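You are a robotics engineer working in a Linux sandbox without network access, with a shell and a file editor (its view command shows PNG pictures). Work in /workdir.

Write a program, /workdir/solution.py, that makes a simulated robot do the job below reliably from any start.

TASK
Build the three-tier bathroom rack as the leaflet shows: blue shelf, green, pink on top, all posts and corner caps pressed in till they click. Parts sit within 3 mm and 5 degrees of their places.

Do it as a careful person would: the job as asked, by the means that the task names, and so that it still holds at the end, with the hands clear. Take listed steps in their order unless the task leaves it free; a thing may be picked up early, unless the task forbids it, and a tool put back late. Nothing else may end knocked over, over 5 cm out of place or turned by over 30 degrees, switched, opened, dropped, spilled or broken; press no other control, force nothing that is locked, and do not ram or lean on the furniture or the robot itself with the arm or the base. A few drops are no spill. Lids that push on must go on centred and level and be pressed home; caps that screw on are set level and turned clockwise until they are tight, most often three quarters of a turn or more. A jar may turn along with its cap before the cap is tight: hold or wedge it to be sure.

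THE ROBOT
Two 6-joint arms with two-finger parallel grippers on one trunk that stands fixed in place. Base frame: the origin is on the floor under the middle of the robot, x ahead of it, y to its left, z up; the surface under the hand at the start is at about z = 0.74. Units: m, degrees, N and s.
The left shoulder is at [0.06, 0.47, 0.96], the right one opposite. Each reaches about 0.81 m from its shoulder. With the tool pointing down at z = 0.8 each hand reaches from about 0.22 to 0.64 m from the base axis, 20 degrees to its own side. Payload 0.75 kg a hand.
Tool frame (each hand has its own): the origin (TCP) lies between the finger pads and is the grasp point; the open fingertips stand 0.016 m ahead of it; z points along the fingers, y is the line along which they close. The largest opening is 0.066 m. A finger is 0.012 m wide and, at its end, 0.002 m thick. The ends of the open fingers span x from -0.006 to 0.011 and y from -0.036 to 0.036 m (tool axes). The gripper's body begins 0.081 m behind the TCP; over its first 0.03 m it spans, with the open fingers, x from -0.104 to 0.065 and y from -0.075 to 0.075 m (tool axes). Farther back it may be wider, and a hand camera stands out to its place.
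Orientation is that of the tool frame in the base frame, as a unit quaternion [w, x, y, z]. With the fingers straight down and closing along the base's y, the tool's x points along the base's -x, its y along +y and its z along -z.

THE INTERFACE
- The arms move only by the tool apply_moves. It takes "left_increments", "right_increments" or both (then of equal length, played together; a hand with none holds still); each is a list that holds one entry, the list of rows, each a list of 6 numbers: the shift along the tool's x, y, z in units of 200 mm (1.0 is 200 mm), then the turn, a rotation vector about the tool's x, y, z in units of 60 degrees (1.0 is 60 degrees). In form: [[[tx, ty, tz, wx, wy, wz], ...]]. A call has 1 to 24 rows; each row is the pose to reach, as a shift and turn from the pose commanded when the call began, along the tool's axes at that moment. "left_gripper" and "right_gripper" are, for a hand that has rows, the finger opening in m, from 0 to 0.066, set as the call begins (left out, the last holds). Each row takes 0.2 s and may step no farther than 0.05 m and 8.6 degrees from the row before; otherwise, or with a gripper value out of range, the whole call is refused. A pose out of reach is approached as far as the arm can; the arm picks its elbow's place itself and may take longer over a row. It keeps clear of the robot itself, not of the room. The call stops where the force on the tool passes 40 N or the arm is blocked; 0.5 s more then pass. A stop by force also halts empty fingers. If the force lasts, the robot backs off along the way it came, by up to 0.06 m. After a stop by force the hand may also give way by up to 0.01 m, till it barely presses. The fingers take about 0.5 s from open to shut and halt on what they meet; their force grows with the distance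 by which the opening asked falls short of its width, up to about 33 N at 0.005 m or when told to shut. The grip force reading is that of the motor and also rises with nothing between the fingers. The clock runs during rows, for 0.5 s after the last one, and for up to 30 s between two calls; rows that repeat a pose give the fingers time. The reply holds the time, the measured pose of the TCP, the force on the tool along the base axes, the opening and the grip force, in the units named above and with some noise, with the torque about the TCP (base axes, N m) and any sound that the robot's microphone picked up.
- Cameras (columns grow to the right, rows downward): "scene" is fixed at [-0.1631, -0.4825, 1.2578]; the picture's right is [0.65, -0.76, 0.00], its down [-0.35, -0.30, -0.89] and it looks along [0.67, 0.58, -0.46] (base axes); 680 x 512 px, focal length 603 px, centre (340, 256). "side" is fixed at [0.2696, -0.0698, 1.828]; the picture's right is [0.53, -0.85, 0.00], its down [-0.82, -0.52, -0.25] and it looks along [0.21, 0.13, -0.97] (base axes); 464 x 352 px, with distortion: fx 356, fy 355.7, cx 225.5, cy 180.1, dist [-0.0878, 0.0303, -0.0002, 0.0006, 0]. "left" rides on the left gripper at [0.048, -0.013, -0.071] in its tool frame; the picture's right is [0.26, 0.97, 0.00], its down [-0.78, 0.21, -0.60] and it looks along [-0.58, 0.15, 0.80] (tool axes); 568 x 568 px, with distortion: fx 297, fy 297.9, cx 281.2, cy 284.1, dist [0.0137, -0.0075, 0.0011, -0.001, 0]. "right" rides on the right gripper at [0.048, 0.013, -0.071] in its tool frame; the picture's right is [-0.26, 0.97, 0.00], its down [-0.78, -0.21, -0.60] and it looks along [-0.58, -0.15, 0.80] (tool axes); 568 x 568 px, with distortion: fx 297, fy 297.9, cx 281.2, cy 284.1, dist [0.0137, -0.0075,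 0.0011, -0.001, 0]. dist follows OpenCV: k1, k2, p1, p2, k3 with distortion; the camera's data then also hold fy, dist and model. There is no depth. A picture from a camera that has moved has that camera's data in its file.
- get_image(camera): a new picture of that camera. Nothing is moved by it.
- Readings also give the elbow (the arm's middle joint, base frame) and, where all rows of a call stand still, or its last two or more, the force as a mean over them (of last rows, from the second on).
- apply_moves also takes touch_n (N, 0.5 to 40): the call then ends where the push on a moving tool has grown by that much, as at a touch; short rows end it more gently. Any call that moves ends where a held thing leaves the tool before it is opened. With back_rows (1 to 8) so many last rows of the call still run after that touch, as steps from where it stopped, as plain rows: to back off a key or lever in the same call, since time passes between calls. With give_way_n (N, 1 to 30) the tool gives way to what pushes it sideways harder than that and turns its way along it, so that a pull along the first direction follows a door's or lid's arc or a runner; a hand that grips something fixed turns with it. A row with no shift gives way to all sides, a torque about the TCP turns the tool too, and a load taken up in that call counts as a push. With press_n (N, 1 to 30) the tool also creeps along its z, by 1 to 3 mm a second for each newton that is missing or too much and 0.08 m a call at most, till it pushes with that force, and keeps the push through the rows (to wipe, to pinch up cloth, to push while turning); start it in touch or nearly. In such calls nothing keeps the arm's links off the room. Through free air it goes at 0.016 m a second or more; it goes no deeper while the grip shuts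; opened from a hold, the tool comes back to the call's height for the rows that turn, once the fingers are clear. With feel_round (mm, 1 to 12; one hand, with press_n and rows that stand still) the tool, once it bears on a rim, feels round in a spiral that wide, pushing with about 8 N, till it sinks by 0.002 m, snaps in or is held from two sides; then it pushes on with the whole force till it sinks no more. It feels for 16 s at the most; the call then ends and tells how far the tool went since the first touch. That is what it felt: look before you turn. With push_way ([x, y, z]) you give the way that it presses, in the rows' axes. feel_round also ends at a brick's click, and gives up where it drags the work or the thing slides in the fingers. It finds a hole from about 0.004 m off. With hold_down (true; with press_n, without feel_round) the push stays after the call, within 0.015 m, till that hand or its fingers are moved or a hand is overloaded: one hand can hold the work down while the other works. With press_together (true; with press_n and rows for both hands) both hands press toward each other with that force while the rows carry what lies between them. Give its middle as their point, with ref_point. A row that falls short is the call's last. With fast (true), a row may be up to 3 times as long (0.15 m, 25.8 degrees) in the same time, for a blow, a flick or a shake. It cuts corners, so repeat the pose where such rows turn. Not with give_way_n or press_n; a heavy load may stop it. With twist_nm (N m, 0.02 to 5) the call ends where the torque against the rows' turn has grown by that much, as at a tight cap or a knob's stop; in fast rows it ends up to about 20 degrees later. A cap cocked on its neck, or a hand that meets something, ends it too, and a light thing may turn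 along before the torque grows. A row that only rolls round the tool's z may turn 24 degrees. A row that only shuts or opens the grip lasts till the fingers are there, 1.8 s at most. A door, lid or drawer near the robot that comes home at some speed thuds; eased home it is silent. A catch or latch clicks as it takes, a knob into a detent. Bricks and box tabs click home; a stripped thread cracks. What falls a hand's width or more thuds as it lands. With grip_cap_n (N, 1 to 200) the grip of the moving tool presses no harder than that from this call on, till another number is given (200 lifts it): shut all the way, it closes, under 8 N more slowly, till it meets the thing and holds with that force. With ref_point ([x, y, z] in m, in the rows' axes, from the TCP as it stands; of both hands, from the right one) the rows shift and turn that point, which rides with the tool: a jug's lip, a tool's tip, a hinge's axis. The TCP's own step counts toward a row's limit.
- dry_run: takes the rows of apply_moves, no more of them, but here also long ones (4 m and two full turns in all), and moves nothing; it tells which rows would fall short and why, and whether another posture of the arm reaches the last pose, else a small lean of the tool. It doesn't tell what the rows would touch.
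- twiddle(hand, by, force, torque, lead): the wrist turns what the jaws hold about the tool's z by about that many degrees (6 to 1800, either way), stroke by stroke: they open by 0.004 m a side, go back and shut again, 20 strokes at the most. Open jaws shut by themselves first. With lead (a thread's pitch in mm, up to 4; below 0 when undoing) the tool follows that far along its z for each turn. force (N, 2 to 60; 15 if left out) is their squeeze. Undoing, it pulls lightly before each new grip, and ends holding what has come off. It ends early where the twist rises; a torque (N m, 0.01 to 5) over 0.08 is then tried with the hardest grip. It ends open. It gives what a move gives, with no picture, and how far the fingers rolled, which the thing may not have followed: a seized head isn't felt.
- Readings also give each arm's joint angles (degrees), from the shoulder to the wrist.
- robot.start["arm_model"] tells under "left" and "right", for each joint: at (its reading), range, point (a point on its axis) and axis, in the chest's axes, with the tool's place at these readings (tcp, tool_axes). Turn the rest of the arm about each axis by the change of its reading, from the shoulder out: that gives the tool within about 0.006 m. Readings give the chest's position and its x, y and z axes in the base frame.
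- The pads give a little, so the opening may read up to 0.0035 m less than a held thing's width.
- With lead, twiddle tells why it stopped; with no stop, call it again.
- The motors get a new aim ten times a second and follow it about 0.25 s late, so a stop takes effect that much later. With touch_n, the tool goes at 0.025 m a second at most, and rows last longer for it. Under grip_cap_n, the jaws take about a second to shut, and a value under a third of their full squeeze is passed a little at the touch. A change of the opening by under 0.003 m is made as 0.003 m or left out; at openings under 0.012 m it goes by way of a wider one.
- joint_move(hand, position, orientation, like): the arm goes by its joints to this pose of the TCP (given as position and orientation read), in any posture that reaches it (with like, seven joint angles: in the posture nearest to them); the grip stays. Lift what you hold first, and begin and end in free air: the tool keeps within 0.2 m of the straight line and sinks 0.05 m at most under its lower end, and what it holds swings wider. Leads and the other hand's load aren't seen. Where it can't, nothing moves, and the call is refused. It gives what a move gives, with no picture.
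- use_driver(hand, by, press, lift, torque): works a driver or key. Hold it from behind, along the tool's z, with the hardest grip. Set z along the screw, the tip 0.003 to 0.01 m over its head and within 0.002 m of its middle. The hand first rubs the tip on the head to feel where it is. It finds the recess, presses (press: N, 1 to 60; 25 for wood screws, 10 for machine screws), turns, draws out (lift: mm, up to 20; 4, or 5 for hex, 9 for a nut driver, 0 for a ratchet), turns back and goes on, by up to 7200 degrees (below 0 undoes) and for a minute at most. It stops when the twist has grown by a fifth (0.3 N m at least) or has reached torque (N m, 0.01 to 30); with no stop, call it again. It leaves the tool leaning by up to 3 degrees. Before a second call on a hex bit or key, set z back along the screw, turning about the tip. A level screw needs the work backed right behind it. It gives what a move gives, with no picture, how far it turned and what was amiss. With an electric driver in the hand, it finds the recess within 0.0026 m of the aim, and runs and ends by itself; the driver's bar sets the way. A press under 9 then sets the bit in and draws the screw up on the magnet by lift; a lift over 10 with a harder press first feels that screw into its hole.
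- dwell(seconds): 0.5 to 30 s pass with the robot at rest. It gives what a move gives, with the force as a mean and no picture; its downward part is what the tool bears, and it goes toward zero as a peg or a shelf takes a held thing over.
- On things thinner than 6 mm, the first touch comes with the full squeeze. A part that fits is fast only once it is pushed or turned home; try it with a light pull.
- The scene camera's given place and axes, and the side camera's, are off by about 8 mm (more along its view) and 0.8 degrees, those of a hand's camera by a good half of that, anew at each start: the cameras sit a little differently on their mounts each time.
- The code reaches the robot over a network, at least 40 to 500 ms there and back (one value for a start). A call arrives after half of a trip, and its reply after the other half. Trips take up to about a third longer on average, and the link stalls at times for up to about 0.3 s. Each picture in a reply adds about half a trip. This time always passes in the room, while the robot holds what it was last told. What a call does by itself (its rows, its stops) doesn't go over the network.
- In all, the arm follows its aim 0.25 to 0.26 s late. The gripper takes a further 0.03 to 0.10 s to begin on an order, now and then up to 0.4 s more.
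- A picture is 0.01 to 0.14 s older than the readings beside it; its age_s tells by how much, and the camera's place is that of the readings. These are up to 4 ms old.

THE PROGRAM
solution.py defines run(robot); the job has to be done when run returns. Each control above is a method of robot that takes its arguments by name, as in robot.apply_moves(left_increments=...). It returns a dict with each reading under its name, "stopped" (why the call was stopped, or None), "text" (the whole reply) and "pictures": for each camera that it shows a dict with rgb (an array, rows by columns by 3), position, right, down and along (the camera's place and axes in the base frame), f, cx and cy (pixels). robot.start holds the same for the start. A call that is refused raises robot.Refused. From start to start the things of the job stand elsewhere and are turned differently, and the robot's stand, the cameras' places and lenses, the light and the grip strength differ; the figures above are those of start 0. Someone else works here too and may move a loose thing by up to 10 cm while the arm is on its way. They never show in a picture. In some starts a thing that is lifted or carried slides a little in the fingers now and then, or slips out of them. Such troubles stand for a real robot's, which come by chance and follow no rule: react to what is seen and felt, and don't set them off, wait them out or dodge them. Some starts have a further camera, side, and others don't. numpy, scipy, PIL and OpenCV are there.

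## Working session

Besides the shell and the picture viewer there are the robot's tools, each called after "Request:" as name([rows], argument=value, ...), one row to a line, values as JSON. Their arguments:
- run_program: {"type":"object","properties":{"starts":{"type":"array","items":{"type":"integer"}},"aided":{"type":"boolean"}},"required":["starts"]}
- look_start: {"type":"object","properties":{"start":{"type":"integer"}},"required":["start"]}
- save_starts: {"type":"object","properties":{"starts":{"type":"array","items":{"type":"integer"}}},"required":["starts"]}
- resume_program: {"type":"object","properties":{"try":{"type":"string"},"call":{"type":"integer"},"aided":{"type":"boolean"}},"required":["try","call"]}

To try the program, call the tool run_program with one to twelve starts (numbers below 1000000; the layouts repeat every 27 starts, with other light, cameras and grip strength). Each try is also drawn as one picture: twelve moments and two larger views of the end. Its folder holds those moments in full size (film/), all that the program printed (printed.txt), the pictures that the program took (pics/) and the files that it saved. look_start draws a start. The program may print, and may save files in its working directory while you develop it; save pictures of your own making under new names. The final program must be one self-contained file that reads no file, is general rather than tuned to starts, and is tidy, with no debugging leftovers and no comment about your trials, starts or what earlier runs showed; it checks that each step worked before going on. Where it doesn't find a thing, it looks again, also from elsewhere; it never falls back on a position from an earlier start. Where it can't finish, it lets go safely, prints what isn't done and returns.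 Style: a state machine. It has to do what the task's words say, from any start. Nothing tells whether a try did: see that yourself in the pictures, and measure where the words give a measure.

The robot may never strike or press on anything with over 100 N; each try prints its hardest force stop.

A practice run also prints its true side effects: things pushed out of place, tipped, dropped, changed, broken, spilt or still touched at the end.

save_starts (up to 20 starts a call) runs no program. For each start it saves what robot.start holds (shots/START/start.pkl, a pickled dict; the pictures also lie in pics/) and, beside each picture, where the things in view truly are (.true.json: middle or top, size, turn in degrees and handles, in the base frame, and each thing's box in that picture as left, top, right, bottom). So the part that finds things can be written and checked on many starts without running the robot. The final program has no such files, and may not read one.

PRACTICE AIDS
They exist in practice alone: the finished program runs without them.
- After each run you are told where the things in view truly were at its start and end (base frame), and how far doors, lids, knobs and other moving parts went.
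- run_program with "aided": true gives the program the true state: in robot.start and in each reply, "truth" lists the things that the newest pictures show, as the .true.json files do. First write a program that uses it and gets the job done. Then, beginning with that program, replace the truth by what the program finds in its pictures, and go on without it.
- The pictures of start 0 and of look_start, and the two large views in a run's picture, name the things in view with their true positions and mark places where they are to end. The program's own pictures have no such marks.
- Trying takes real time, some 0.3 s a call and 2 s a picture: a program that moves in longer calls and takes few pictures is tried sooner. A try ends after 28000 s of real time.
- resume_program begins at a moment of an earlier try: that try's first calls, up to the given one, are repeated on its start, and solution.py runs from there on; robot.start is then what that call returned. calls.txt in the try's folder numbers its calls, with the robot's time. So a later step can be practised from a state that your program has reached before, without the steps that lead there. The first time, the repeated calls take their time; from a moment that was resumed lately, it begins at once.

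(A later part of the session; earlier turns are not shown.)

```bash
cd /workdir; cat src/10_geometry.py src/20_parts.py src/40_chain.py src/45_hand.py
```

```text
# ---------------------------------------------------------------- geometry
# Poses are 4x4 matrices. Lengths are in metres, angles in radians.

MM = 0.001
DEG = np.pi / 180
X, Y, Z = np.eye(3)


def norm(v):
    return float(np.linalg.norm(v))


def unit(v):
    v = np.asarray(v, float)
    return v / np.maximum(np.linalg.norm(v, axis=-1, keepdims=True), 1e-12)


def skew(v):
    return np.array([[0, -v[2], v[1]], [v[2], 0, -v[0]], [-v[1], v[0], 0]])


def turn(w):
    """Rotation matrix of a rotation vector."""
    a = norm(w)
    if a < 1e-12:
        return np.eye(3)
    k = skew(np.asarray(w) / a)
    return np.eye(3) + np.sin(a) * k + (1 - np.cos(a)) * (k @ k)


def turn_vector(R):
    return Rotation.from_matrix(R).as_rotvec()


def turn_between(a, b):
    """The shortest rotation that takes direction a to direction b."""
    c = np.cross(unit(a), unit(b))
    angle = np.arctan2(norm(c), unit(a) @ unit(b))
    return turn((unit(c) if norm(c) > 1e-9 else frame_along(a)[:, 0]) * angle)


def angle_between(a, b):
    return float(np.arccos(np.clip(unit(a) @ unit(b), -1, 1)))


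def frame_along(z, x=None):
    """Axes with the given z, and x as near to the given x as may be."""
    z = unit(z)
    if x is None:
        x = X if abs(z[0]) < 0.8 else Y
    y = unit(np.cross(z, x))
    return np.column_stack([np.cross(y, z), y, z])


def pose(R=None, p=(0, 0, 0)):
    T = np.eye(4)
    if R is not None:
        T[:3, :3] = R
    T[:3, 3] = p
    return T


def inverse(T):
    return pose(T[:3, :3].T, -T[:3, :3].T @ T[:3, 3])


def carry(T, P):
    return np.asarray(P) @ T[:3, :3].T + T[:3, 3]


def shifted(T, d):
    return pose(T[:3, :3], T[:3, 3] + d)


def nudged(T, x):
    """T shifted by x[:3] and turned about its own origin by x[3:]."""
    return pose(turn(x[3:]) @ T[:3, :3], T[:3, 3] + x[:3])


def gap(A, B):
    """The nudge that takes pose B to pose A."""
    return np.r_[A[:3, 3] - B[:3, 3], turn_vector(A[:3, :3] @ B[:3, :3].T)]


def flat_pose(x, y, z, yaw):
    return pose(turn(Z * yaw), (x, y, z))


def heading(v):
    return float(np.arctan2(v[1], v[0]))


def level(angle):
    return np.array([np.cos(angle), np.sin(angle), 0.0])


def wrapped(angle, period=2 * np.pi):
    return (angle + period / 2) % period - period / 2


# ------------------------------------------------------------------- parts
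# A shelf's frame lies in the middle of its top, x along its length.
# A pin is a post or a cap. Its frame lies in the shoulder that comes to rest
# on the shelf, and its z points away from the peg.

TABLE = 0.74
FARTHEST = 0.86         # no part beyond this x could be reached
COLOURS = ('blue', 'green', 'pink')
SHELF_HALF = np.array([105.4, 70.5]) * MM
SHELF_WALL = 3.5 * MM
SHELF_FLOOR = 29.85 * MM
SHELF_HEIGHT = {'blue': 42 * MM, 'green': 34 * MM, 'pink': 34 * MM}
HOLES = np.array([[94, 59, 0], [-94, 59, 0], [-94, -59, 0], [94, -59, 0]]) * MM
TIER = 100 * MM
PEG = 14 * MM
STAND_HALF = np.array([100, 80]) * MM
STAND_TOP = TABLE + 22 * MM
SOCKETS = np.array([(x, y, 0) for x in (-78, -26, 26, 78) for y in (-58, 0, 58)]) * MM


def rings(*profile, centre=(0, 0, 0), count=48):
    """Points of a solid of revolution, from (height, radius) pairs in mm."""
    round_ = np.array([level(a) for a in np.arange(count) * 2 * np.pi / count])
    return np.vstack([(round_ * r + Z * z) * MM for z, r in profile]) + centre


@dataclass(frozen=True, eq=False)
class PinKind:
    name: str
    radius: float
    body: float
    top: float
    pieces: tuple


LOWER_PEG = rings((-14, 4.5), (-12.5, 6), (0, 6))
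POST = PinKind('post', 9 * MM, 66 * MM, 80 * MM, (
    LOWER_PEG, rings((0, 9), (66, 9)), rings((66, 6), (78.5, 6), (80, 4.5))))
CAP = PinKind('cap', 11 * MM, 18 * MM, 18 * MM, (
    LOWER_PEG, rings((0, 10.9), (10, 11), (14, 10), (16.5, 8.2), (18, 4.2))))
TIER_PINS = (POST, POST, CAP)
POST_ENDS_SWAPPED = pose(turn(X * np.pi), POST.body * Z)


def shelf_hull(colour):
    """Points whose convex hull is the shelf's."""
    depth = SHELF_HEIGHT[colour] / MM
    return np.vstack([rings((0, 11.4), (-32, 10.8), (-depth, 8), centre=hole, count=16)
                      for hole in HOLES])


def shelf_edges():
    """Points on the edges that a shelf shows from above.

    For each: place, direction, the side on which the plastic is lit, and the
    width of the narrowest feature beside it.
    """
    edges = []

    def line(a, b, side, width, count):
        a, b = np.array(a, float), np.array(b, float)
        for t in (np.arange(count) + 0.5) / count:
            edges.append((a + (b - a) * t, unit(b - a), side, width))

    def arc(centre, radius, middle, half, side, width, count):
        for a in middle + half * ((2 * np.arange(count) + 1) / count - 1):
            edges.append((centre + radius * level(a), level(a + np.pi / 2), side * level(a), width))

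    (long_, wide), wall, floor = SHELF_HALF / MM, SHELF_WALL / MM, -SHELF_FLOOR / MM
    for s in (1, -1):
        line((-90, s * wide, 0), (90, s * wide, 0), -s * Y, 30, 40)
        line((s * long_, -55, 0), (s * long_, 55, 0), -s * X, 30, 25)
        line((-82, s * (wide - wall), 0), (82, s * (wide - wall), 0), s * Y, 12, 30)
        line((s * (long_ - wall), -47, 0), (s * (long_ - wall), 47, 0), s * X, 12, 18)
    for hole in HOLES / MM:
        outward = heading(np.sign(hole))
        arc(hole, 11.4, outward, 0.8, -1, 30, 6)
        arc(hole, 10.8, outward + np.pi, 1.5, -1, 12, 10)
        arc(hole - 0.7 * Z, 6.1, 0, np.pi, 1, 12, 20)
    for x in np.arange(-9, 10) * 9.585:
        for y0, y1 in ((-59.2, -26.6), (-20.1, 20.1), (26.6, 59.2)):
            for s in (1, -1):
                line((x + s * 1.37, y0 + 2, floor), (x + s * 1.37, y1 - 2, floor), s * X, 4, 3)
            line((x - 1, y0, floor), (x + 1, y0, floor), -Y, 4, 1)
            line((x - 1, y1, floor), (x + 1, y1, floor), Y, 4, 1)
    place, direction, side, width = map(np.array, zip(*edges))
    return place * MM, direction, side, width * MM


SHELF_EDGES = shelf_edges()


# -------------------------------------------------------------- kinematics

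JOINTS = [0, 1, 3, 4, 5, 6]         # the readings' third joint doesn't exist
DOWN = np.diag([-1.0, 1.0, -1.0])   # fingers down, the camera toward the robot


def aimed(azimuth, tilt=0.0, roll=0.0):
    """Tool axes with the fingers swung up by tilt toward this azimuth."""
    return turn(Z * azimuth) @ turn(-Y * tilt) @ DOWN @ turn(Z * roll)


def about_z(a):
    c, s = np.cos(a), np.sin(a)
    return np.array([[c, -s, 0], [s, c, 0], [0, 0, 1]])


def about_y(a):
    c, s = np.cos(a), np.sin(a)
    return np.array([[c, 0, s], [0, 1, 0], [-s, 0, c]])


class Chain:
    """An arm's geometry: waist, shoulder, elbow and a three-axis wrist."""

    def __init__(self, model, chest):
        points, axes = np.array(model['point'])[JOINTS] + chest, np.array(model['axis'])[JOINTS]
        self.shoulder, elbow, wrist, tcp = points[1], points[2], points[4], np.array(model['tcp']) + chest
        self.upper, self.fore, self.hand = norm(elbow - self.shoulder), norm(wrist - elbow), norm(tcp - wrist)
        self.signs = np.sign([axes[0] @ Z, 1, 1, axes[3] @ (wrist - elbow), 1, axes[5] @ (tcp - wrist)])
        self.home = self.angles(model['at'])
        rise = elbow - self.shoulder
        self.crank = np.arctan2(rise @ level(self.home[0]), rise[2]) - self.home[1]
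        low, high = np.array(model['range'])[JOINTS].T * DEG
        # The elbow is kept bent, and the wrist off its straight, singular pose.
        self.low = np.maximum(low + 6 * DEG, np.array([-110, -70, 26, -180, 16, -180]) * DEG)
        self.high = np.minimum(high - np.array([6, 1.8, 6, 6, 6, 6]) * DEG,
                               np.array([110, 180, 150, 180, 118, 180]) * DEG)
        self.top = high - 0.1 * DEG

    def angles(self, reading):
        return np.array(reading, float)[JOINTS] * DEG * self.signs

    def frames(self, q):
        """A point on each joint's axis, the axes, and the tool's pose."""
        waist = about_z(q[0])
        elbow = self.shoulder + self.upper * (waist @ about_y(q[1] + self.crank)[:, 2])
        fore = waist @ about_y(q[1] + q[2])
        wrist = elbow + self.fore * fore[:, 2]
        rolled = fore @ about_z(q[3])
        R = rolled @ about_y(q[4]) @ about_z(q[5])
        return (np.array([self.shoulder, self.shoulder, elbow, wrist, wrist, wrist]),
                np.array([Z, waist[:, 1], waist[:, 1], fore[:, 2], rolled[:, 1], R[:, 2]]),
                pose(R, wrist + self.hand * R[:, 2]))

    def forward(self, q):
        return self.frames(q)[2]

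    def jacobian(self, q, point):
        """How a point that rides with the tool shifts and turns with each joint."""
        points, axes, _ = self.frames(q)
        return np.vstack([np.cross(axes, point - points).T, axes.T])

    def levers(self, q):
        """The arm of the gripper's weight about each joint."""
        points, axes, T = self.frames(q)
        arms = T[:3, 3] - 0.1 * T[:3, 2] - points
        return axes[:, 1] * arms[:, 0] - axes[:, 0] * arms[:, 1]

    def backward(self, T):
        """The joint angles for a tool pose, or None if it is too far."""
        d = T[:3, 3] - self.hand * T[:3, 2] - self.shoulder
        cos_bend = (d @ d - self.upper ** 2 - self.fore ** 2) / (2 * self.upper * self.fore)
        if abs(cos_bend) > 1:
            return None
        bend, waist = np.arccos(cos_bend), heading(d)
        lean = np.arctan2(np.hypot(d[0], d[1]), d[2]) - np.arctan2(
            self.fore * np.sin(bend), self.upper + self.fore * cos_bend)
        M = (about_z(waist) @ about_y(lean + bend)).T @ T[:3, :3]
        return np.array([waist, lean - self.crank, bend + self.crank, np.arctan2(M[1, 2], M[0, 2]),
                         np.arccos(np.clip(M[2, 2], -1, 1)), np.arctan2(M[2, 1], -M[2, 0])])

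    def allows(self, q, leeway):
        return bool((q > self.low - leeway).all() and (q < self.high + leeway).all())


# ------------------------------------------------------ the gripper's shape

OPEN = 0.066
FINGERTIP = 16 * MM     # how far the fingertips stand ahead of the TCP
PAD = 3 * MM            # how far the pads' middle lies along the tool's x


def finger_outlines(opening):
    """Convex pieces that cover what the hand's camera sees of the fingers."""
    finger = [(8, 0, 16), (-1.5, 0, 16), (8, 1, 16), (24, 32, -55), (-30, 8, -62), (-30, 90, -62)]
    slider = [(x, y, z) for y in (4, 60) for x, z in ((26.5, -46), (15, -42), (5, -60), (28, -60))]
    return [(np.array(piece) * MM + Y * opening / 2) * [1, s, 1] for s in (1, -1) for piece in (finger, slider)]


FINGER_STEPS = (16, 12, 7, 2, -4, -11, -20, -32, -45, -72)
FINGER_BOXES = 2 * (len(FINGER_STEPS) - 1)


def hand_boxes(opening):
    """Low and high corners of boxes round the fingers, then the rail, cameras and wrist."""
    boxes = []
    for front, back in zip(FINGER_STEPS, FINGER_STEPS[1:]):
        d = min(16 - (front + 2 * back) / 3, 62)
        for s in (1, -1):
            ys = sorted(s * (opening / 2 / MM + np.array([0, 1.8 + 0.46 * d])))
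            boxes.append([(-1.5 - 0.38 * d, ys[0], back), (8 + 0.27 * d, ys[1], front)])
    boxes += [[(-22, -76, -98), (24, 76, -71)], [(20, -27, -92), (56, 27, -69)], [(56, -27, -88), (65, 27, -78)],
              [(-105, -28, -140), (-20, 28, -93)], [(-34, -38, -225), (34, 38, -92)]]
    return np.array(boxes) * MM


def box_distances(P, boxes):
    """Signed distance of each point (rows) from each box (columns)."""
    out = np.maximum(boxes[:, 0] - P[:, None], P[:, None] - boxes[:, 1])
    return np.sqrt((np.maximum(out, 0) ** 2).sum(2)) + np.minimum(out.max(2), 0)


def box_corners(boxes):
    return np.concatenate([np.where(pick, boxes[:, 1], boxes[:, 0]) for pick in product((0, 1), repeat=3)])
```

```bash
cd /workdir; cat src/50_arm.py src/55_calibration.py src/70_scene.py src/72_chart.py
```

```text
# ------------------------------------------------------------------ an arm

class Trouble(Exception):
    """A step didn't go as planned; the state machine looks again."""


def quaternion_axes(wxyz):
    return Rotation.from_quat(np.roll(wxyz, -1)).as_matrix()


def camera_pose(picture):
    u, _, v = np.linalg.svd(np.column_stack([picture['right'], picture['down'], picture['along']]))
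    return pose(u @ v, picture['position'])


class Arm:
    """Moves one arm to true poses, in spite of its reading errors and friction.

    Joint angles are always as read. A joint starts to move only once its
    command leads it by its dead band, so the command is kept that far ahead.
    """

    BAND = np.array([0.13, 1.0, 0.4, 0.18, 0.28, 0.16]) * DEG
    STIFFNESS = np.array([4.0, 4.2, 5.0, 1.2, 1.2, 0.6]) / DEG

    def __init__(self, robot, side):
        self.robot, self.side = robot, side
        start = robot.start
        self.chain = Chain(start['arm_model'][side], np.array(start['chest position']))
        picture = start['pictures'].get(side) or robot.get_image(camera=side)['pictures'][side]
        self.gains = white_balance(picture['rgb'])
        self.given_mount = inverse(self.chain.forward(self.chain.home)) @ camera_pose(picture)
        self.errors = np.zeros(21)      # joint offsets, joint sag, camera mount, shift of the base
        self.calibrated = False
        self.band = self.BAND
        self.doubt = np.array([np.diag([DEG, 0.25 * band]) ** 2 for band in self.BAND])
        self.load, self.clicks = None, 0
        self.whim = np.zeros(6)         # tips the choice of postures, so that a retry differs
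        self.read(start)
        self.command = self.q.copy()

    @property
    def mount(self):
        return nudged(self.given_mount, self.errors[12:18])

    @property
    def pose(self):
        return self.pose_at(self.q)

    def bent(self, q):
        """The true joint angles for these readings."""
        return q + self.errors[:6] + self.errors[6:12] * self.chain.levers(q)

    def pose_at(self, q):
        return shifted(self.chain.forward(self.bent(q)), self.errors[18:])

    def solve(self, T, leeway=0.0):
        """The readings at which the tool truly has this pose, or None."""
        true = self.chain.backward(shifted(T, -self.errors[18:]))
        if true is None:
            return None
        q = true - self.errors[:6]
        q = q + true - self.bent(q)
        return q if self.chain.allows(q, leeway) else None

    def azimuth(self, point):
        return heading(point - self.chain.shoulder)

    def read(self, reply):
        q = self.chain.angles(reply[self.side + '_joint angles'])
        T = pose(quaternion_axes(reply[self.side + '_orientation']), reply[self.side + '_position'])
        # The joint readings are rounded; the pose reading sharpens them.
        trust = np.repeat([1 / (0.2 * MM), 1 / (0.1 * DEG)], 3)
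        J = self.chain.jacobian(q, T[:3, 3]) * trust[:, None]
        error = gap(T, self.chain.forward(q)) * trust
        self.q = q + np.linalg.solve(J.T @ J + np.eye(6) / (0.05 * DEG) ** 2, J.T @ error)
        self.opening = reply[self.side + '_grip_width']
        self.force = np.array(reply[self.side + '_contact_force'])

    def listen(self, reply):
        self.clicks += len(re.findall('snap|click', reply['text']))

    def look(self):
        reply = self.robot.get_image(camera=self.side)
        picture = reply['pictures'][self.side]
        self.listen(reply)
        q = self.chain.backward(camera_pose(picture) @ inverse(self.given_mount))
        if q is not None and np.abs(q - self.q).max() < 3 * DEG:
            self.q = q
        return Shot(self, picture)

    def send(self, rows, opening=None):
        """One call of apply_moves; rows are poses relative to the command."""
        order = {self.side + '_increments': [[
            np.r_[row[:3, 3] / 0.2, turn_vector(row[:3, :3]) / (60 * DEG)].tolist() for row in rows]]}
        if opening is not None:
            order[self.side + '_gripper'] = float(np.clip(opening, 0, OPEN))
        try:
            reply = self.robot.apply_moves(**order)
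        except self.robot.Refused as refusal:
            raise Trouble(f'a move of the {self.side} arm was refused: {refusal}') from refusal
        self.read(reply)
        self.listen(reply)
        if reply['stopped'] or 'out of reach' in reply['text']:
            self.command = self.q.copy()
            self.doubt[:, 0, 0] += DEG ** 2
            raise Trouble(f"the {self.side} arm was stopped: {reply['stopped'] or 'out of reach'}")

    def play(self, commands, opening=None):
        """Run through these joint commands."""
        steps, last = [], self.command
        for q in np.minimum(commands, self.chain.top):
            step = gap(self.chain.forward(q), self.chain.forward(last))
            count = int(max(norm(step[:3]) / 0.044, norm(step[3:]) / (7.8 * DEG))) + 1
            steps += [last + (q - last) * (k + 1) / count for k in range(count)]
            last = q
        for chunk in np.array_split(steps, -(-len(steps) // 24)):
            back = inverse(self.chain.forward(self.command))
            self.send([back @ self.chain.forward(q) for q in chunk], opening)
            self.command, opening = chunk[-1], None

    def follow(self, path, touching=False, opening=None):
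        """Take the joints along a path, leading each by its dead band."""
        commands, command, last, ways = [], self.command, self.q, np.zeros(6)
        start = turned_at = self.q
        for q in path:
            moves = np.abs(q - last) > 0.03 * DEG
            turned_at = np.where(moves & (np.sign(q - last) != ways), last, turned_at)
            ways = np.where(moves, np.sign(q - last), ways)
            last = np.where(moves, q, last)
            command = np.where(moves, q + ways * self.band, command)
            commands.append(command)
        self.play(commands + commands[-1:], opening)
        if not touching:
            self.learn(ways, (self.q - turned_at) * ways > 0.1 * DEG, norm(np.ptp([start, *path], axis=0)))

    def learn(self, ways, followed, travel):
        """Kalman update of each joint's command and dead band, from how far it trails."""
        self.doubt += np.diag([0.05 * DEG + 0.012 * travel, 0.005 * DEG + 0.0003 * travel]) ** 2
        surprise = self.command - self.q - ways * self.band
        surprise = np.where(followed, surprise, ways * np.maximum(ways * surprise + 0.05 * DEG, 0))
        seen = np.c_[np.abs(ways), ways]
        spread = np.einsum('jab,jb->ja', self.doubt, seen)
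        gain = spread / ((spread * seen).sum(1) + (0.14 * DEG) ** 2)[:, None]
        self.command = self.command - gain[:, 0] * surprise
        self.band = np.clip(self.band + gain[:, 1] * surprise, 0.4 * self.BAND, 2.2 * self.BAND)
        self.doubt -= gain[:, :, None] * spread[:, None, :] * followed[:, None, None]

    def swing(self, *goals, opening=None):
        """Go through free air by the joints, easing in and out."""
        path, last = [], self.q
        for q in goals:
            way = gap(self.pose_at(q), self.pose_at(last))
            count = int(max(norm(way[:3]) / 0.03, np.abs(q - last).max() / (6 * DEG), norm(way[3:]) / (6 * DEG))) + 2
            path += [last + (q - last) * (1 - np.cos(np.pi * (k + 1) / count)) / 2 for k in range(count)]
            last = q
        self.follow(path, opening=opening)

    def line_to(self, T, step):
        """Joint angles along a straight line from here, or None."""
        start = self.pose
        way = gap(T, start)
        count = int(max(norm(way[:3]) / step, norm(way[3:]) / (4 * DEG))) + 1
        path = [self.solve(nudged(start, way * np.sin(np.pi / 2 * (k + 1) / count)), 3 * DEG) for k in range(count)]
        if any(q is None for q in path) or np.abs(np.diff([self.q] + path, axis=0)).max() > 40 * DEG:
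            return None
        return path

    def slide(self, T, step=0.012, touching=False):
        """Go straight to a pose."""
        path = self.line_to(T, step)
        if path is None:
            raise Trouble(f'the {self.side} arm cannot go straight there')
        self.follow(path, touching)

    def settle(self, T, point=(0, 0, 0), within=(0.6 * MM, 0.6 * MM, 1.2 * MM), axes=None, twist=1.0 * DEG, tries=7):
        """Trim till a point of the tool is where pose T puts it, within so much along these axes."""
        scale = belief(within, twist, T[:3, :3] if axes is None else axes)
        for attempt in range(tries + 1):
            here = self.pose
            error = np.r_[carry(T, point) - carry(here, point), gap(T, here)[3:]]
            misfit = np.sqrt(error @ scale @ error)
            if misfit < 1.1 + 0.08 * attempt or attempt == tries:
                return misfit
            J = self.chain.jacobian(self.bent(self.q), carry(here, point))
            effort = np.diag((self.band / self.band.min()) / DEG ** 2)
            change = np.linalg.solve(J.T @ scale @ J + effort, J.T @ scale @ error)
            self.follow([self.q + 0.85 * change])

    def press(self, point, force, travel):
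        """Push a point of the tool straight down, harder and harder. True if it clicks.

        Each joint's command is moved by what its spring needs to bear the
        force, so the tool neither leans nor shoves sideways.
        """
        clicks, tip, rest = self.clicks, carry(self.pose, point), self.command
        spring = -self.chain.jacobian(self.bent(self.q), tip)[2] / self.STIFFNESS
        push = 0.0
        for _ in range(14):
            push += np.clip(force + 1 - self.force[2], 3, 6)
            self.play([rest + push * spring] * 3)
            sunk = tip[2] - carry(self.pose, point)[2]
            LOG_('    press', round(push, 1), 'F', self.force, 'sunk', round(sunk / MM, 1), 'tip', (carry(self.pose, point) - tip) / MM, self.clicks - clicks)
            if self.clicks > clicks or sunk > travel or self.force[2] > force or norm(self.force) > 35:
                break
        self.play([self.command + (self.q - self.command) * t for t in (0.4, 0.8, 1)])
        return self.clicks > clicks

    def grip(self, opening):
        """Set the fingers, with the arm standing still."""
        self.send([np.eye(4)] * 3, opening)
        return self.opening


# ------------------------------------------------------------- calibration

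class Calibration:
    """Finds both arms' reading errors from their views of shelves on the table.

    Each view has the shelf's place as three unknowns. They are tied to those of
    the view before, unless the shelf has been moved in between.
    """

    SPREAD = np.r_[[3 * DEG] * 6, np.array([0.02, 0.7, 0.7, 0.7, 0.7, 0.02]) * DEG,
                   [4 * MM] * 3, [0.5 * DEG] * 3, [1.5 * MM] * 3]

    def __init__(self, arms):
        self.arms, self.views = arms, []

    def add(self, shot, colour, found):
        T = found.pose
        spread = np.linalg.inv(found.information + belief(0.05, 0.5)) + np.diag(
            np.repeat([0.3 * MM, 0.08 * DEG], 3) ** 2)
        self.views.append((shot.arm, shot.q, inverse(shot.eye) @ T, np.linalg.inv(spread), colour))

    def solve(self):
        """Refit the errors. Gives the views' typical misfit in standard deviations."""
        each = len(self.SPREAD)
        shared = each * len(self.arms)
        size = shared + 3 * len(self.views)
        sights = [arm.pose_at(q) @ arm.mount @ seen for arm, q, seen, _, _ in self.views]
        places = np.array([[T[0, 3], T[1, 3], heading(T[:3, 0])] for T in sights])
        for tie in np.geomspace(0.03, 0.1 * MM, 12):
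            H, pull, misfits, before = np.zeros((size, size)), np.zeros(size), [], {}

            def add(columns, J, W, error):
                H[np.ix_(columns, columns)] += J.T @ W @ J
                pull[columns] += J.T @ W @ error

            for k, arm in enumerate(self.arms):
                add(each * k + np.arange(each), np.eye(each), np.diag(self.SPREAD ** -2), -arm.errors)
            for n, (arm, q, seen, W, colour) in enumerate(self.views):
                own = shared + 3 * n + np.arange(3)
                tool = arm.pose_at(q)
                eye = tool @ arm.mount
                T = eye @ seen
                error = gap(flat_pose(*places[n, :2], TABLE + SHELF_HEIGHT[colour], places[n, 2]), T)
                joints, R = arm.chain.jacobian(arm.bent(q), T[:3, 3]), tool[:3, :3]
                mount = np.block([[R, -skew(T[:3, 3] - eye[:3, 3]) @ R], [np.zeros((3, 3)), R]])
                J = np.c_[joints, joints * arm.chain.levers(q), mount, np.eye(6, 3), -np.eye(6)[:, [0, 1, 5]]]
                misfits.append(np.sqrt(error @ W @ error / 6))
                trust = 1 / (1 + (misfits[-1] / (2 + tie / MM)) ** 2) ** 2
                add(np.r_[each * self.arms.index(arm) + np.arange(each), own], J, W * trust, error)
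                if colour in before:
                    m, others = before[colour]
                    jump = places[m] - places[n]
                    jump[2] = wrapped(jump[2], np.pi)
                    W = np.diag((np.array([1, 1, 10]) * tie) ** -2)
                    trust = 1 / (1 + jump @ W @ jump / 9) ** 2
                    add(np.r_[own, others], np.c_[np.eye(3), -np.eye(3)], W * trust, jump)
                before[colour] = n, own
            step = np.linalg.solve(H, pull)
            for k, arm in enumerate(self.arms):
                arm.errors = arm.errors + step[each * k:each * (k + 1)]
            places += step[shared:].reshape(-1, 3)
        self.misfits = np.array(misfits)  # dbg
        return float(np.median(misfits))


# --------------------------------------------------------------- the scene

LEAFLET_RISE = np.array([0.12, 0, 0.28])        # from the leaflet's foot to its top, on the safe side


@dataclass(eq=False)
class Pin:
    """A post or cap. If it lies, its x points down."""
    kind: PinKind
    pose: np.ndarray

    @property
    def upright(self):
        return abs(self.pose[2, 2]) > 0.7

    @property
    def middle(self):
        return carry(self.pose, (self.kind.top - PEG) / 2 * Z)

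    @property
    def pieces(self):
        return [carry(self.pose, piece) for piece in self.kind.pieces]


class Scene:
    """Where things were last seen, and how far the rack has got.

    Till the room is charted, it is taken to be as tight as the robot allows.
    """

    def __init__(self, shoulder):
        self.charted = False
        self.stale = True       # whether things may stand elsewhere than noted
        self.front, self.wall = ROBOT_FRONT, shoulder[1] + 0.14
        self.leaflet = beads((0.61, -0.35, TABLE), (0.61, 0.45, TABLE), 0.01)
        self.border = -0.3      # other people's things may stand to the right of this
        self.shelves = {}       # those that are loose; the blue one carries the rack
        self.pins = []          # those that are loose
        self.stand = None
        self.tiers = 1
        self.seated = set()     # tier and corner of each pin in the rack
        self.clicked = set()

    def tier_pose(self, tier):
        return shifted(self.shelves['blue'], tier * TIER * Z)

    def seat(self, tier, corner):
        return self.tier_pose(tier) @ pose(None, HOLES[corner])

    def note_tier(self, T):
        """Place the rack by a sight of one of its shelves, keeping the corners' numbers."""
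        yaw = heading(self.shelves['blue'][:3, 0])
        yaw += wrapped(heading(T[:3, 0]) - yaw, np.pi)
        self.shelves['blue'] = flat_pose(T[0, 3], T[1, 3], TABLE + SHELF_HEIGHT['blue'], yaw)

    def rack_pins(self):
        standing = sorted(self.seated) if 'blue' in self.shelves else []
        return [Pin(TIER_PINS[tier], self.seat(tier, corner)) for tier, corner in standing]

    def loose(self, kind):
        return [pin for pin in self.pins if pin.kind is kind]

    def room(self):
        """Clouds of the wall, the leaflet and whatever may stand where no one has looked."""
        clouds = [balls((0.4, self.wall + 100, 0.9), 100),
                  balls(self.leaflet[::3, None] + beads(np.zeros(3), LEAFLET_RISE, 0.025), 5 * MM),
                  balls(lattice((0.28, self.border, TABLE), (0.8, self.border, TABLE + 0.13), 0.035), 0.01),
                  balls(lattice((0.28, -0.85, TABLE + 0.15), (0.8, self.border - 0.02, TABLE + 0.15), 0.04), 0.01)]
        if self.stale:
            clouds.append(balls((0.5, 0, TABLE + 0.1 - 100), 100))
        return clouds

    def fixtures(self):
        return self.room() + ([] if self.stand is None else [stand_cloud(self.stand)])

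    def obstacles(self, *without):
        """Clouds of everything but some loose pins or shelves."""
        clouds = [shelf_cloud(T) for colour, T in self.shelves.items() if colour not in without]
        clouds += [shelf_cloud(self.tier_pose(tier)) for tier in range(1, self.tiers)]
        clouds += [pin_cloud(pin.kind, pin.pose) for pin in self.pins + self.rack_pins() if pin not in without]
        return self.fixtures() + clouds


# ------------------------------------------------------- charting the table

CELL = 2 * MM


def blurred(layer, width):
    return cv2.GaussianBlur(layer, (0, 0), width / CELL)


def clearest(shots, point, count):
    """The pictures that show a point from nearest by."""
    showing = [shot for shot in shots if shot.lookup(shot.free, shot.pixels(point))]
    return sorted(showing, key=lambda shot: norm(shot.eye[:3, 3] - point))[:count]


def agreed_pin(shots, kind, expected, prior):
    """Fit a pin in each picture by itself. Gives the mean share and the best of the poses."""
    fits = [fit([shot], pin_marks(kind), expected, prior, (7, 5, 3, 2, 2)) for shot in shots]
    best = max(fits, key=lambda found: found.hits * found.share ** 2, default=None)
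    return sum(found.hits for found in fits) / max(sum(found.count for found in fits), 30), best and best.pose


def standing_pin(shots, kind, seat):
    """The pin that stands in this seat, or None."""
    expected = pose(None, seat)
    shots = clearest(shots, carry(expected, kind.body / 2 * Z), 4)
    share, T = agreed_pin(shots, kind, expected, spread_in(expected, (3, 3, 1.5), (1, 1, 0.1)))
    axis = carry(expected, beads(0.2 * kind.body * Z, kind.body * Z, kind.body / 8))
    grey = [shot.lookup(shot.greyness, shot.pixels(axis))[shot.lookup(shot.free, shot.pixels(axis))] for shot in shots]
    grey = np.concatenate([[0], *grey]).mean()
    LOG_('    standing', round(share, 2), round(grey, 2), len(shots))
    return Pin(kind, T) if share > 0.3 and grey > 0.7 else None


def lying(kind, middle, yaw):
    """The pose of a pin that lies with its middle at a point."""
    return pose(frame_along(level(yaw), -Z), middle - (kind.top - PEG) / 2 * level(yaw))


def footprint(kind, yaw):
    """A filter that answers to a lying pin with nothing grey round it."""
    half = int((kind.top + PEG) / 2 / CELL) + 6
    inside = np.zeros((2 * half + 1,) * 2, np.uint8)
    for piece in kind.pieces:
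        corners = carry(lying(kind, np.zeros(3), yaw), piece)[:, 1::-1] / CELL + half
        cv2.fillConvexPoly(inside, cv2.convexHull(np.rint(16 * corners).astype(np.int32)), 1, shift=4)
    around = cv2.dilate(inside, np.ones((7, 7), np.uint8)) - inside
    return np.float32(inside / inside.sum() - around / around.sum())


class Chart:
    """Lays what many pictures show on level planes over a patch of the table."""

    def __init__(self, shots, low, high):
        self.shots, self.low = shots, np.array(low[:2], float)
        self.xs, self.ys = (np.arange(low[k], high[k], CELL) for k in (0, 1))
        self.cells = np.stack(np.broadcast_arrays(self.xs[:, None], self.ys, 0.0), -1)

    def layer(self, feature, height):
        """Each cell's mean of a feature over the pictures, the near and steep ones counting most."""
        total, cover = np.zeros((2, *self.cells.shape[:2]), np.float32)
        for shot in self.shots:
            eye = shot.eye[:3, 3]
            near = np.ix_(np.abs(self.xs - eye[0]) < 0.5, np.abs(self.ys - eye[1]) < 0.5)
            P = carry(inverse(shot.eye), self.cells[near] + height * Z)
            uv = shot.project(P)
            weight = shot.lookup(shot.free, uv) * (P[..., 2] > 0.05) * (
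                0.1 * max(eye[2] - height, 0) / np.linalg.norm(P, axis=-1) ** 3)
            total[near] += weight * shot.lookup(getattr(shot, feature), uv)
            cover[near] += weight
        return total / (cover + 0.03)

    def within(self, T, half):
        """The cells inside a rectangle."""
        return (np.abs(carry(inverse(T), self.cells + T[2, 3] * Z)[..., :2]) < half).all(-1)

    def hide(self, pieces):
        self.shots = [shot.without(pieces) for shot in self.shots]

    def room(self):
        """The table's front edge, the wall on its left, and points on the leaflet's foot."""
        wood = self.layer('woodness', TABLE)
        rows = (wood > 0.5).sum(1) > 0.4 / CELL
        columns = (wood[rows] > 0.5).sum(0) > 0.06 / CELL
        if not rows.any() or not columns.any():
            raise Trouble('the table is not seen')
        front, wall = self.xs[rows].min(), self.ys[columns].max()
        white = self.layer('greyness', TABLE) > 0.7
        white &= (self.cells[..., 0] > front + 0.25) & (self.cells[..., 1] < wall - 0.03)
        sheets = blobs(cv2.morphologyEx(np.uint8(white), cv2.MORPH_OPEN, np.ones((1, 25), np.uint8)), 10, 600)
        foot = [self.cells[sheet[:, j].argmax(), j] for sheet in sheets[:1] for j in np.flatnonzero(sheet.any(0))[::5]]
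        return front, wall, np.reshape(foot, (-1, 3)) + TABLE * Z

    def stand(self, free):
        """The stand's pose, from its pattern of posts and empty holes."""
        posts = np.min([self.layer('greyness', STAND_TOP + height) for height in (0.012, 0.035, 0.058)], 0)
        spots = np.maximum(posts, self.layer('darkness', STAND_TOP))
        spots = (blurred(spots, 3 * MM) - blurred(spots, 12 * MM)) * free
        margin, best = int(0.11 / CELL), (0, None)
        padded = np.pad(np.tanh(2 * spots), margin)
        for yaw in np.arange(0, 180, 1.0) * DEG:
            offsets = np.rint(SOCKETS @ about_z(yaw).T / CELL).astype(int) + margin
            score = sum(padded[i:i + len(self.xs), j:j + len(self.ys)] for i, j, _ in offsets) / len(SOCKETS)
            if score.max() > best[0]:
                x, y, _ = self.cells[np.unravel_index(score.argmax(), score.shape)]
                best = score.max(), flat_pose(x, y, STAND_TOP, yaw)
        LOG_('    stand score', best[0])
        return best[1] if best[0] > 0.45 else None

    def lying_pins(self, floor, free, kinds):
        """The posts and caps that lie on a level floor, with their middles in the free cells."""
        grey, pins = self.layer('greyness', floor + 0.01), []
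        for kind in kinds:
            yaws = np.arange(24) * np.pi / (24 if kind is POST else 12)
            scores = np.array([cv2.filter2D(grey, -1, footprint(kind, yaw)) for yaw in yaws]) * free
            for _ in range(10):
                k, i, j = np.unravel_index(scores.argmax(), scores.shape)
                if scores[k, i, j] < 0.45:
                    break
                middle = self.cells[i, j] + (floor + kind.radius) * Z
                shots = clearest(self.shots, middle, 3)
                guesses = [lying(kind, middle, yaws[k] + n * np.pi / 2) for n in range(1 if kind is POST else 4)]
                share, T = max((agreed_pin(shots, kind, T, spread_in(T, (1, 4, 4), (25, 1.5, 0.1))) for T in guesses),
                               key=lambda option: option[0])
                LOG_('    lying', kind.name, middle, round(scores[k, i, j], 2), round(share, 2), len(shots))
                covered = self.within(flat_pose(*middle, yaws[k]), ((kind.top + PEG) / 2 + 4 * MM, 0.016))
                scores[:, covered] = 0
                if share > 0.64:
                    pins.append(Pin(kind, T))
                    free = free & ~covered
        return pins
```

```bash
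cd /workdir; cat src/80_eyes.py src/90_job.py
```

```text
# -------------------------------------------------------- what the eyes do

SHELF_LOOKOUTS = ((0.42, 0.16), (0.40, 0.44), (0.60, 0.52), (0.58, 0.22), (0.45, 0.62), (0.45, -0.05))
TABLE_LOOKOUTS = ((0.36, 0.70), (0.58, 0.62), (0.34, 0.48), (0.60, 0.40), (0.33, 0.24), (0.60, 0.20),
                  (0.46, 0.12), (0.62, 0.04), (0.33, 0.04), (0.33, -0.08), (0.62, -0.04), (0.48, -0.12),
                  (0.62, -0.20), (0.31, -0.20), (0.56, -0.34), (0.34, -0.34))
WHOLE_TABLE = (0.14, -0.56), (FARTHEST, 1.1)


class Eyes:
    """Looks for the parts with the hand cameras and keeps the scene up to date."""

    def __init__(self, hands):
        self.hands, self.scene = hands, hands.scene
        self.random = hands.random
        self.first_shots = []

    def look_at(self, arm, point, distances=(0.17, 0.3), choices=12):
        """A picture of a point, from the steepest of some random postures that show it."""
        space, options = Space(arm, self.scene.obstacles(), None if arm.load else OPEN, arm.load), []
        aim = np.array([-0.25, 0.4, 1] if arm.load else [-0.12, 0, 1])      # past the fingers and their load
        for n in range(8000):
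            distance = self.random.uniform(*distances) + 0.04 * (n // 1000)
            swerve, tilt, roll = self.random.uniform((-50, -25, -130), (50, 55, 130)) * DEG
            axes = aimed(arm.azimuth(point) + swerve, tilt, roll)
            tool = pose(axes, point - axes @ aim * distance)
            q = arm.solve(tool)
            if q is not None and space.clearance(q) > space.margin + 5 * MM:
                slant = angle_between(carry(tool, arm.mount[:3, 3]) - point, Z)
                options.append((2 * slant ** 2 + strain(arm, q), tool))
            if len(options) >= choices or options and n > 2000:
                break
        else:
            raise Trouble(f'the {arm.side} camera cannot be brought to see a place')
        self.hands.go(arm, min(options, key=lambda option: option[0])[1], None if arm.load else OPEN)
        return past_load(arm.look())

    def look_round(self, points):
        hands = self.hands
        return [self.look_at(hands.left if point[1] > 0 else hands.right, np.array(point)) for point in points]

    # Before the work

    def spot_shelves(self, shot):
        found = {colour: find_shelf(shot, colour, TABLE + SHELF_HEIGHT[colour]) for colour in COLOURS}
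        found = {colour: sight for colour, sight in found.items() if sight is not None}
        self.scene.shelves.update({colour: sight.pose for colour, sight in found.items()})
        return found

    def find_shelves(self):
        for x, y in SHELF_LOOKOUTS * 2:
            self.spot_shelves(self.look_at(self.hands.left, np.array([x, y, TABLE]), (0.26, 0.36)))
            if len(self.scene.shelves) == len(COLOURS):
                return
        raise Trouble('not all shelves are seen')

    def calibrate(self):
        """Look at the shelves from many sides till each arm's errors are known."""
        hands, scene = self.hands, self.scene
        calibration, self.first_shots = Calibration([hands.left, hands.right]), []
        for arm, farthest in ((hands.left, 0.28), (hands.right, 0.36)):
            hands.park(hands.other(arm))
            for n in range(30):
                nearest = min(COLOURS, key=lambda colour: scene.shelves[colour][1, 3])
                colour = COLOURS[n % 3] if arm is hands.left else nearest
                shot = self.look_at(arm, scene.shelves[colour][:3, 3], (0.14, farthest), choices=1)
                self.first_shots.append(shot)
                for colour, found in self.spot_shelves(shot).items():
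                    calibration.add(shot, colour, found)
                useful = {tuple(view[1]) for view in calibration.views if view[0] is arm}
                if len(useful) > 3 and calibration.solve() < 2.5 and len(useful) >= 12:
                    break
            else:
                raise Trouble(f'the {arm.side} arm cannot be calibrated')
            arm.calibrated = True
            LOG_(arm.side, n, np.median(calibration.misfits), arm.errors / np.r_[[DEG] * 12, [MM] * 3, [DEG] * 3, [MM] * 3])
        for shot in self.first_shots:
            shot.relocate()

    # Taking stock

    def best_sight(self, shots, colour, height):
        """The pose of a level shelf at about this height, from the pictures that show most of it."""
        shots = sorted(shots, key=lambda shot: -(shot.coloured(colour) & shot.free).sum())[:4]
        sights = [sight for sight in (find_shelf(shot, colour, height) for shot in shots) if sight is not None]
        return max(sights, key=lambda sight: sight.hits).pose if sights else None

    def chart_shelves(self, shots):
        """Place the rack and the loose shelves. False if one isn't found."""
        scene = self.scene
        if scene.tiers < len(COLOURS) and len(scene.clicked) == scene.tiers * len(HOLES):
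            colour, place = COLOURS[scene.tiers], scene.tier_pose(scene.tiers)
            T = self.best_sight(shots, colour, place[2, 3])
            if T is not None and norm(T[:3, 3] - place[:3, 3]) < 6 * MM:
                scene.tiers += 1
                del scene.shelves[colour]
        top = self.best_sight(shots, COLOURS[scene.tiers - 1], scene.tier_pose(scene.tiers - 1)[2, 3])
        if top is None:
            return False
        scene.note_tier(top)
        for colour in COLOURS[scene.tiers:]:
            T = self.best_sight(shots, colour, TABLE + SHELF_HEIGHT[colour])
            if T is None:
                return False
            scene.shelves[colour] = T
        return True

    def filled_corners(self, shots):
        """The corners of the top shelf in which a pin is seen."""
        tier = self.scene.tiers - 1
        return {(tier, corner) for corner in range(len(HOLES))
                if standing_pin(shots, TIER_PINS[tier], self.scene.seat(tier, corner)[:3, 3]) is not None}

    def bare_cells(self, chart):
        """The cells of the table on which no shelf stands; the shelves and the rack are hidden."""
        scene, (x, y, _) = self.scene, np.moveaxis(chart.cells, -1, 0)
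        bare = (x > scene.front) & (y < scene.wall - 8 * MM)
        if len(scene.leaflet):
            bare &= x < np.interp(y, scene.leaflet[:, 1], scene.leaflet[:, 0] - 8 * MM, np.inf, np.inf)
        for T in scene.shelves.values():
            bare &= ~chart.within(T, SHELF_HALF)
        hulls = [carry(T, shelf_hull(colour)) for colour, T in scene.shelves.items()]
        hulls += [carry(scene.tier_pose(tier), shelf_hull(COLOURS[tier])) for tier in range(1, scene.tiers)]
        chart.hide(hulls + [piece for pin in scene.rack_pins() for piece in pin.pieces])
        return bare

    def on_table(self, chart, bare, kinds):
        """The pins that lie on the table, apart from those known."""
        stand = carry(self.scene.stand, box_corners(np.array([[[*-STAND_HALF, TABLE - STAND_TOP], [*STAND_HALF, 0]]])))
        chart.hide([stand] + [piece for pin in self.scene.pins for piece in pin.pieces])
        return chart.lying_pins(TABLE, bare & ~chart.within(self.scene.stand, STAND_HALF), kinds)

    def strays(self, shots):
        """The pins that have fallen into a shelf or on to the stand."""
        scene = self.scene
        trays = [scene.tier_pose(scene.tiers - 1)] + [scene.shelves[colour] for colour in COLOURS[scene.tiers:]]
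        for floor, half in [(shifted(T, -SHELF_FLOOR * Z), SHELF_HALF) for T in trays] + [(scene.stand, STAND_HALF)]:
            kinds = [kind for kind in (POST, CAP) if self.missing(kind)]
            if kinds:
                chart = Chart(shots, floor[:2, 3] - 0.16, floor[:2, 3] + 0.16)
                chart.hide([piece for pin in scene.pins + scene.rack_pins() for piece in pin.pieces])
                yield from chart.lying_pins(floor[2, 3], chart.within(floor, half - 6 * MM), kinds)

    def missing(self, kind):
        """How many pins of a kind are not accounted for."""
        scene, holder = self.scene, self.hands.holder
        known = [pin.kind for pin in scene.pins + scene.rack_pins()] + ([holder.load.what] if holder else [])
        return max(len(HOLES) * TIER_PINS.count(kind) - known.count(kind), 0)

    def note_pins(self, pins):
        for pin in pins:
            if pin is not None and self.missing(pin.kind):
                self.scene.pins.append(pin)

    def take_stock(self, shots):
        """Bring the scene up to date. True if every part is accounted for."""
        scene = self.scene
        if not scene.charted:
            scene.front, scene.wall, scene.leaflet = Chart(shots + self.first_shots, *WHOLE_TABLE).room()
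        if not self.chart_shelves(shots):
            return False
        if scene.charted:
            below = {seat for seat in scene.seated if seat[0] < scene.tiers - 1}
            scene.seated = below | scene.clicked | self.filled_corners(shots)
        chart = Chart(shots, *WHOLE_TABLE)
        bare = self.bare_cells(chart)
        stand = chart.stand(bare)
        if stand is None:
            return False
        scene.stand, scene.pins = stand, []
        self.note_pins(standing_pin(chart.shots, POST, socket) for socket in carry(stand, SOCKETS))
        self.note_pins(self.on_table(chart, bare, [kind for kind in (POST, CAP) if self.missing(kind)]))
        self.note_pins(self.strays(shots))
        rightmost = min([pin.middle[1] for pin in scene.pins] + list(carry(stand, outline(STAND_HALF, 0, 0.1))[:, 1]))
        scene.border = min(scene.border, rightmost - 0.07) if scene.charted else rightmost - 0.12
        scene.charted, scene.stale, self.first_shots = True, False, []
        return not self.missing(POST) and not self.missing(CAP)

    def look_at_rack(self, count):
        top = self.scene.tier_pose(self.scene.tiers - 1)[:3, 3]
        return [self.look_at(self.hands.left, top, (0.12, 0.22), 3) for _ in range(count)]

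    def survey(self):
        """Look over the whole table, and again from elsewhere if something isn't found."""
        scene, shots = self.scene, []
        scene.stale = True
        for round_ in range(3):
            places = TABLE_LOOKOUTS + self.random.normal(0, 0.03 * round_, (len(TABLE_LOOKOUTS), 2))
            shots += self.look_at_rack(2 * scene.charted)
            shots += self.look_round([(x, min(y, scene.wall - 0.06), TABLE) for x, y in places])
            SHOTS_(shots)
            if self.take_stock(shots):
                return
        if scene.stale:
            raise Trouble('a shelf or the stand is not found')

    def find_again(self, arm, pin):
        """Find where a pin that was put down or pushed has come to lie."""
        shots = [self.look_at(arm, pin.middle, (0.14, 0.22), 6) for _ in range(3)]
        SHOTS_(shots)
        self.scene.pins.remove(pin)
        chart = Chart(shots, pin.middle - 0.15, pin.middle + 0.15)
        self.note_pins(self.on_table(chart, self.bare_cells(chart), [pin.kind]))
        if self.missing(pin.kind):
            raise Trouble(f'a {pin.kind.name} has rolled away')

    # After the work

    def inspect(self):
        """See that the top shelf is level, at its height, and has all its caps."""
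        scene, shots = self.scene, self.look_at_rack(3)
        SHOTS_(shots)
        T = self.best_sight(shots, COLOURS[-1], scene.tier_pose(len(COLOURS) - 1)[2, 3])
        if T is None:
            raise Trouble('the top shelf is not in its place')
        LOG_('  top shelf', (T[:3, 3] - scene.tier_pose(len(COLOURS) - 1)[:3, 3]) / MM, angle_between(T[:3, 2], Z) / DEG)
        scene.note_tier(T)
        if len(self.filled_corners(shots)) < len(HOLES):
            raise Trouble('not all caps are seen on the top shelf')


# ------------------------------------------------------- the state machine

MOST_STEPS = 500
MOST_SETBACKS = 7       # in a row, with nothing added to the rack
MOST_DETOURS = 16       # caps moved or swept


class Job:
    """Each state does one step and returns the next state."""

    def __init__(self, robot):
        self.hands = Hands(robot)
        self.scene, self.left, self.right = self.hands.scene, self.hands.left, self.hands.right
        self.eyes, self.planner = Eyes(self.hands), Planner(self.hands)
        self.setbacks = self.detours = 0
        self.shelf_move = None      # a shelf that is to be moved, and its place

    def run(self, state):
        for _ in range(MOST_STEPS):
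            progress = self.scene.tiers + len(self.scene.clicked)
            try:
                STATE(self, state)
                state = state()
            except Trouble as trouble:
                print(f'{state.__name__}: {trouble}')
                self.count_setbacks(self.setbacks + 1)
                state = self.recover
            if state is None:
                return
            if self.scene.tiers + len(self.scene.clicked) > progress:
                self.count_setbacks(0)
            if self.setbacks > MOST_SETBACKS:
                break
        self.give_up()

    def count_setbacks(self, count):
        self.setbacks = count
        for arm in (self.left, self.right):
            arm.whim = self.hands.random.normal(0, 0.15 * np.clip(count - 1, 0, 3), 6)

    @property
    def tier(self):
        """The tier that is getting its pins."""
        return self.scene.tiers - 1

    def corners_not_in(self, done):
        return [corner for corner in range(len(HOLES)) if (self.tier, corner) not in done]

    # Finding out

    def calibrate(self):
        self.hands.park(self.right)
        self.eyes.find_shelves()
        self.eyes.calibrate()
        return self.survey

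    def survey(self):
        self.eyes.survey()
        return self.choose_site

    def choose_site(self):
        self.shelf_move = self.planner.choose_site() if self.scene.tiers == 1 else None
        return self.decide if self.shelf_move is None else self.clear_place

    def decide(self):
        self.planner.site = self.scene.shelves['blue']
        if self.hands.holder is not None:
            return self.sweep if self.hands.holder.load.what is POST else self.pass_pin
        if self.corners_not_in(self.scene.clicked) != self.corners_not_in(self.scene.seated):
            return self.press_pin
        if self.detours < MOST_DETOURS and self.move_pin(self.planner.pin_to_move()):
            return self.decide
        if self.corners_not_in(self.scene.seated):
            return self.fetch_pin
        return self.add_shelf if self.scene.tiers < len(COLOURS) else self.inspect

    # Making room

    def move_pin(self, way, *reserved):
        """Put an awkward pin in a better place. False if there is none to move."""
        if way is None:
            return False
        self.detours += 1
        self.hands.pick_pin(*way)
        arm = self.hands.holder
        self.eyes.find_again(arm, self.hands.set_pin_down(arm, self.planner.resting_place(arm, *reserved)))
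        return True

    def clear_place(self):
        if self.left.load is not None:
            self.hands.hand_over(self.left)
        blocking = self.planner.in_the_way(self.shelf_move[1])
        if not blocking:
            return self.move_shelf
        if self.right.load is not None:
            self.put_away(self.right)
            return self.survey
        if not self.move_pin(self.planner.pin_to_move(blocking), self.shelf_move[1]):
            raise Trouble('the place for a shelf cannot be cleared')
        return self.clear_place

    def move_shelf(self):
        colour, place = self.shelf_move
        self.hands.pick_shelf(colour, place)
        self.hands.set_shelf_down(place)
        return self.choose_site

    def sweep(self):
        """Use the held post as a broom on the caps that lie out of reach."""
        arm = self.hands.holder
        for cap in self.planner.stranded_caps():
            stroke = self.planner.stroke(cap, arm, arm.load)
            if stroke is not None and self.detours < MOST_DETOURS:
                self.detours += 1
                self.hands.sweep(cap, arm, *stroke)
                self.eyes.find_again(arm, cap)
                return self.sweep
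        return self.pass_pin

    # Building

    def fetch_pin(self):
        kind = TIER_PINS[self.tier]
        broom = self.planner.broom() if kind is POST and self.detours < MOST_DETOURS else None
        way = broom or self.planner.next_pin(kind, self.planner.direct_ways)
        if way is not None:
            self.hands.pick_pin(*way)
        elif not self.move_pin(self.planner.next_pin(kind, self.planner.any_ways)):
            raise Trouble(f'no {kind.name} is within reach')
        return self.decide

    def pass_pin(self):
        holder = self.hands.holder
        if holder is self.left and holder.load.in_line:
            return self.seat_pin
        self.hands.hand_over(holder)
        return self.pass_pin

    def seat_pin(self):
        self.hands.seat_pin(self.tier, self.corners_not_in(self.scene.seated)[0])
        return self.decide

    def press_pin(self):
        _, corner = min(self.scene.seated - self.scene.clicked)
        self.hands.press_home(self.tier, corner)
        return self.decide

    def add_shelf(self):
        self.hands.pick_shelf(COLOURS[self.scene.tiers], self.scene.tier_pose(self.scene.tiers))
        self.hands.seat_shelf()
        return self.decide

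    def inspect(self):
        self.eyes.inspect()
        for arm in (self.left, self.right):
            self.hands.park(arm)
        print('The rack is built.')

    # When something is amiss

    def recover(self):
        for arm in sorted((self.left, self.right), key=lambda arm: arm.load is not None):
            self.hands.get_clear(arm)
        holder = self.hands.holder
        if holder is not None and (holder.load.rough or holder.load.what in COLOURS):
            self.put_away(holder)
        return self.survey if self.right.calibrated else self.calibrate

    def give_up(self):
        for arm, step in product((self.left, self.right), (self.hands.get_clear, self.put_away, self.hands.park)):
            try:
                step(arm)
            except Trouble as trouble:
                print(f'give_up: {trouble}')
        scene = self.scene
        print(f'Not finished: {scene.tiers} of {len(COLOURS)} shelves are in place, and {len(scene.clicked)} '
              f'of {len(HOLES) * len(TIER_PINS)} posts and caps are pressed in.')

    def put_away(self, arm):
        if arm.load is not None and arm.load.what in COLOURS:
            self.hands.set_shelf_down(arm.load.rest)
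        elif arm.load is not None:
            self.hands.set_pin_down(arm, self.planner.resting_place(arm))


def run(robot):
    job = Job(robot)
    job.run(job.calibrate)
```

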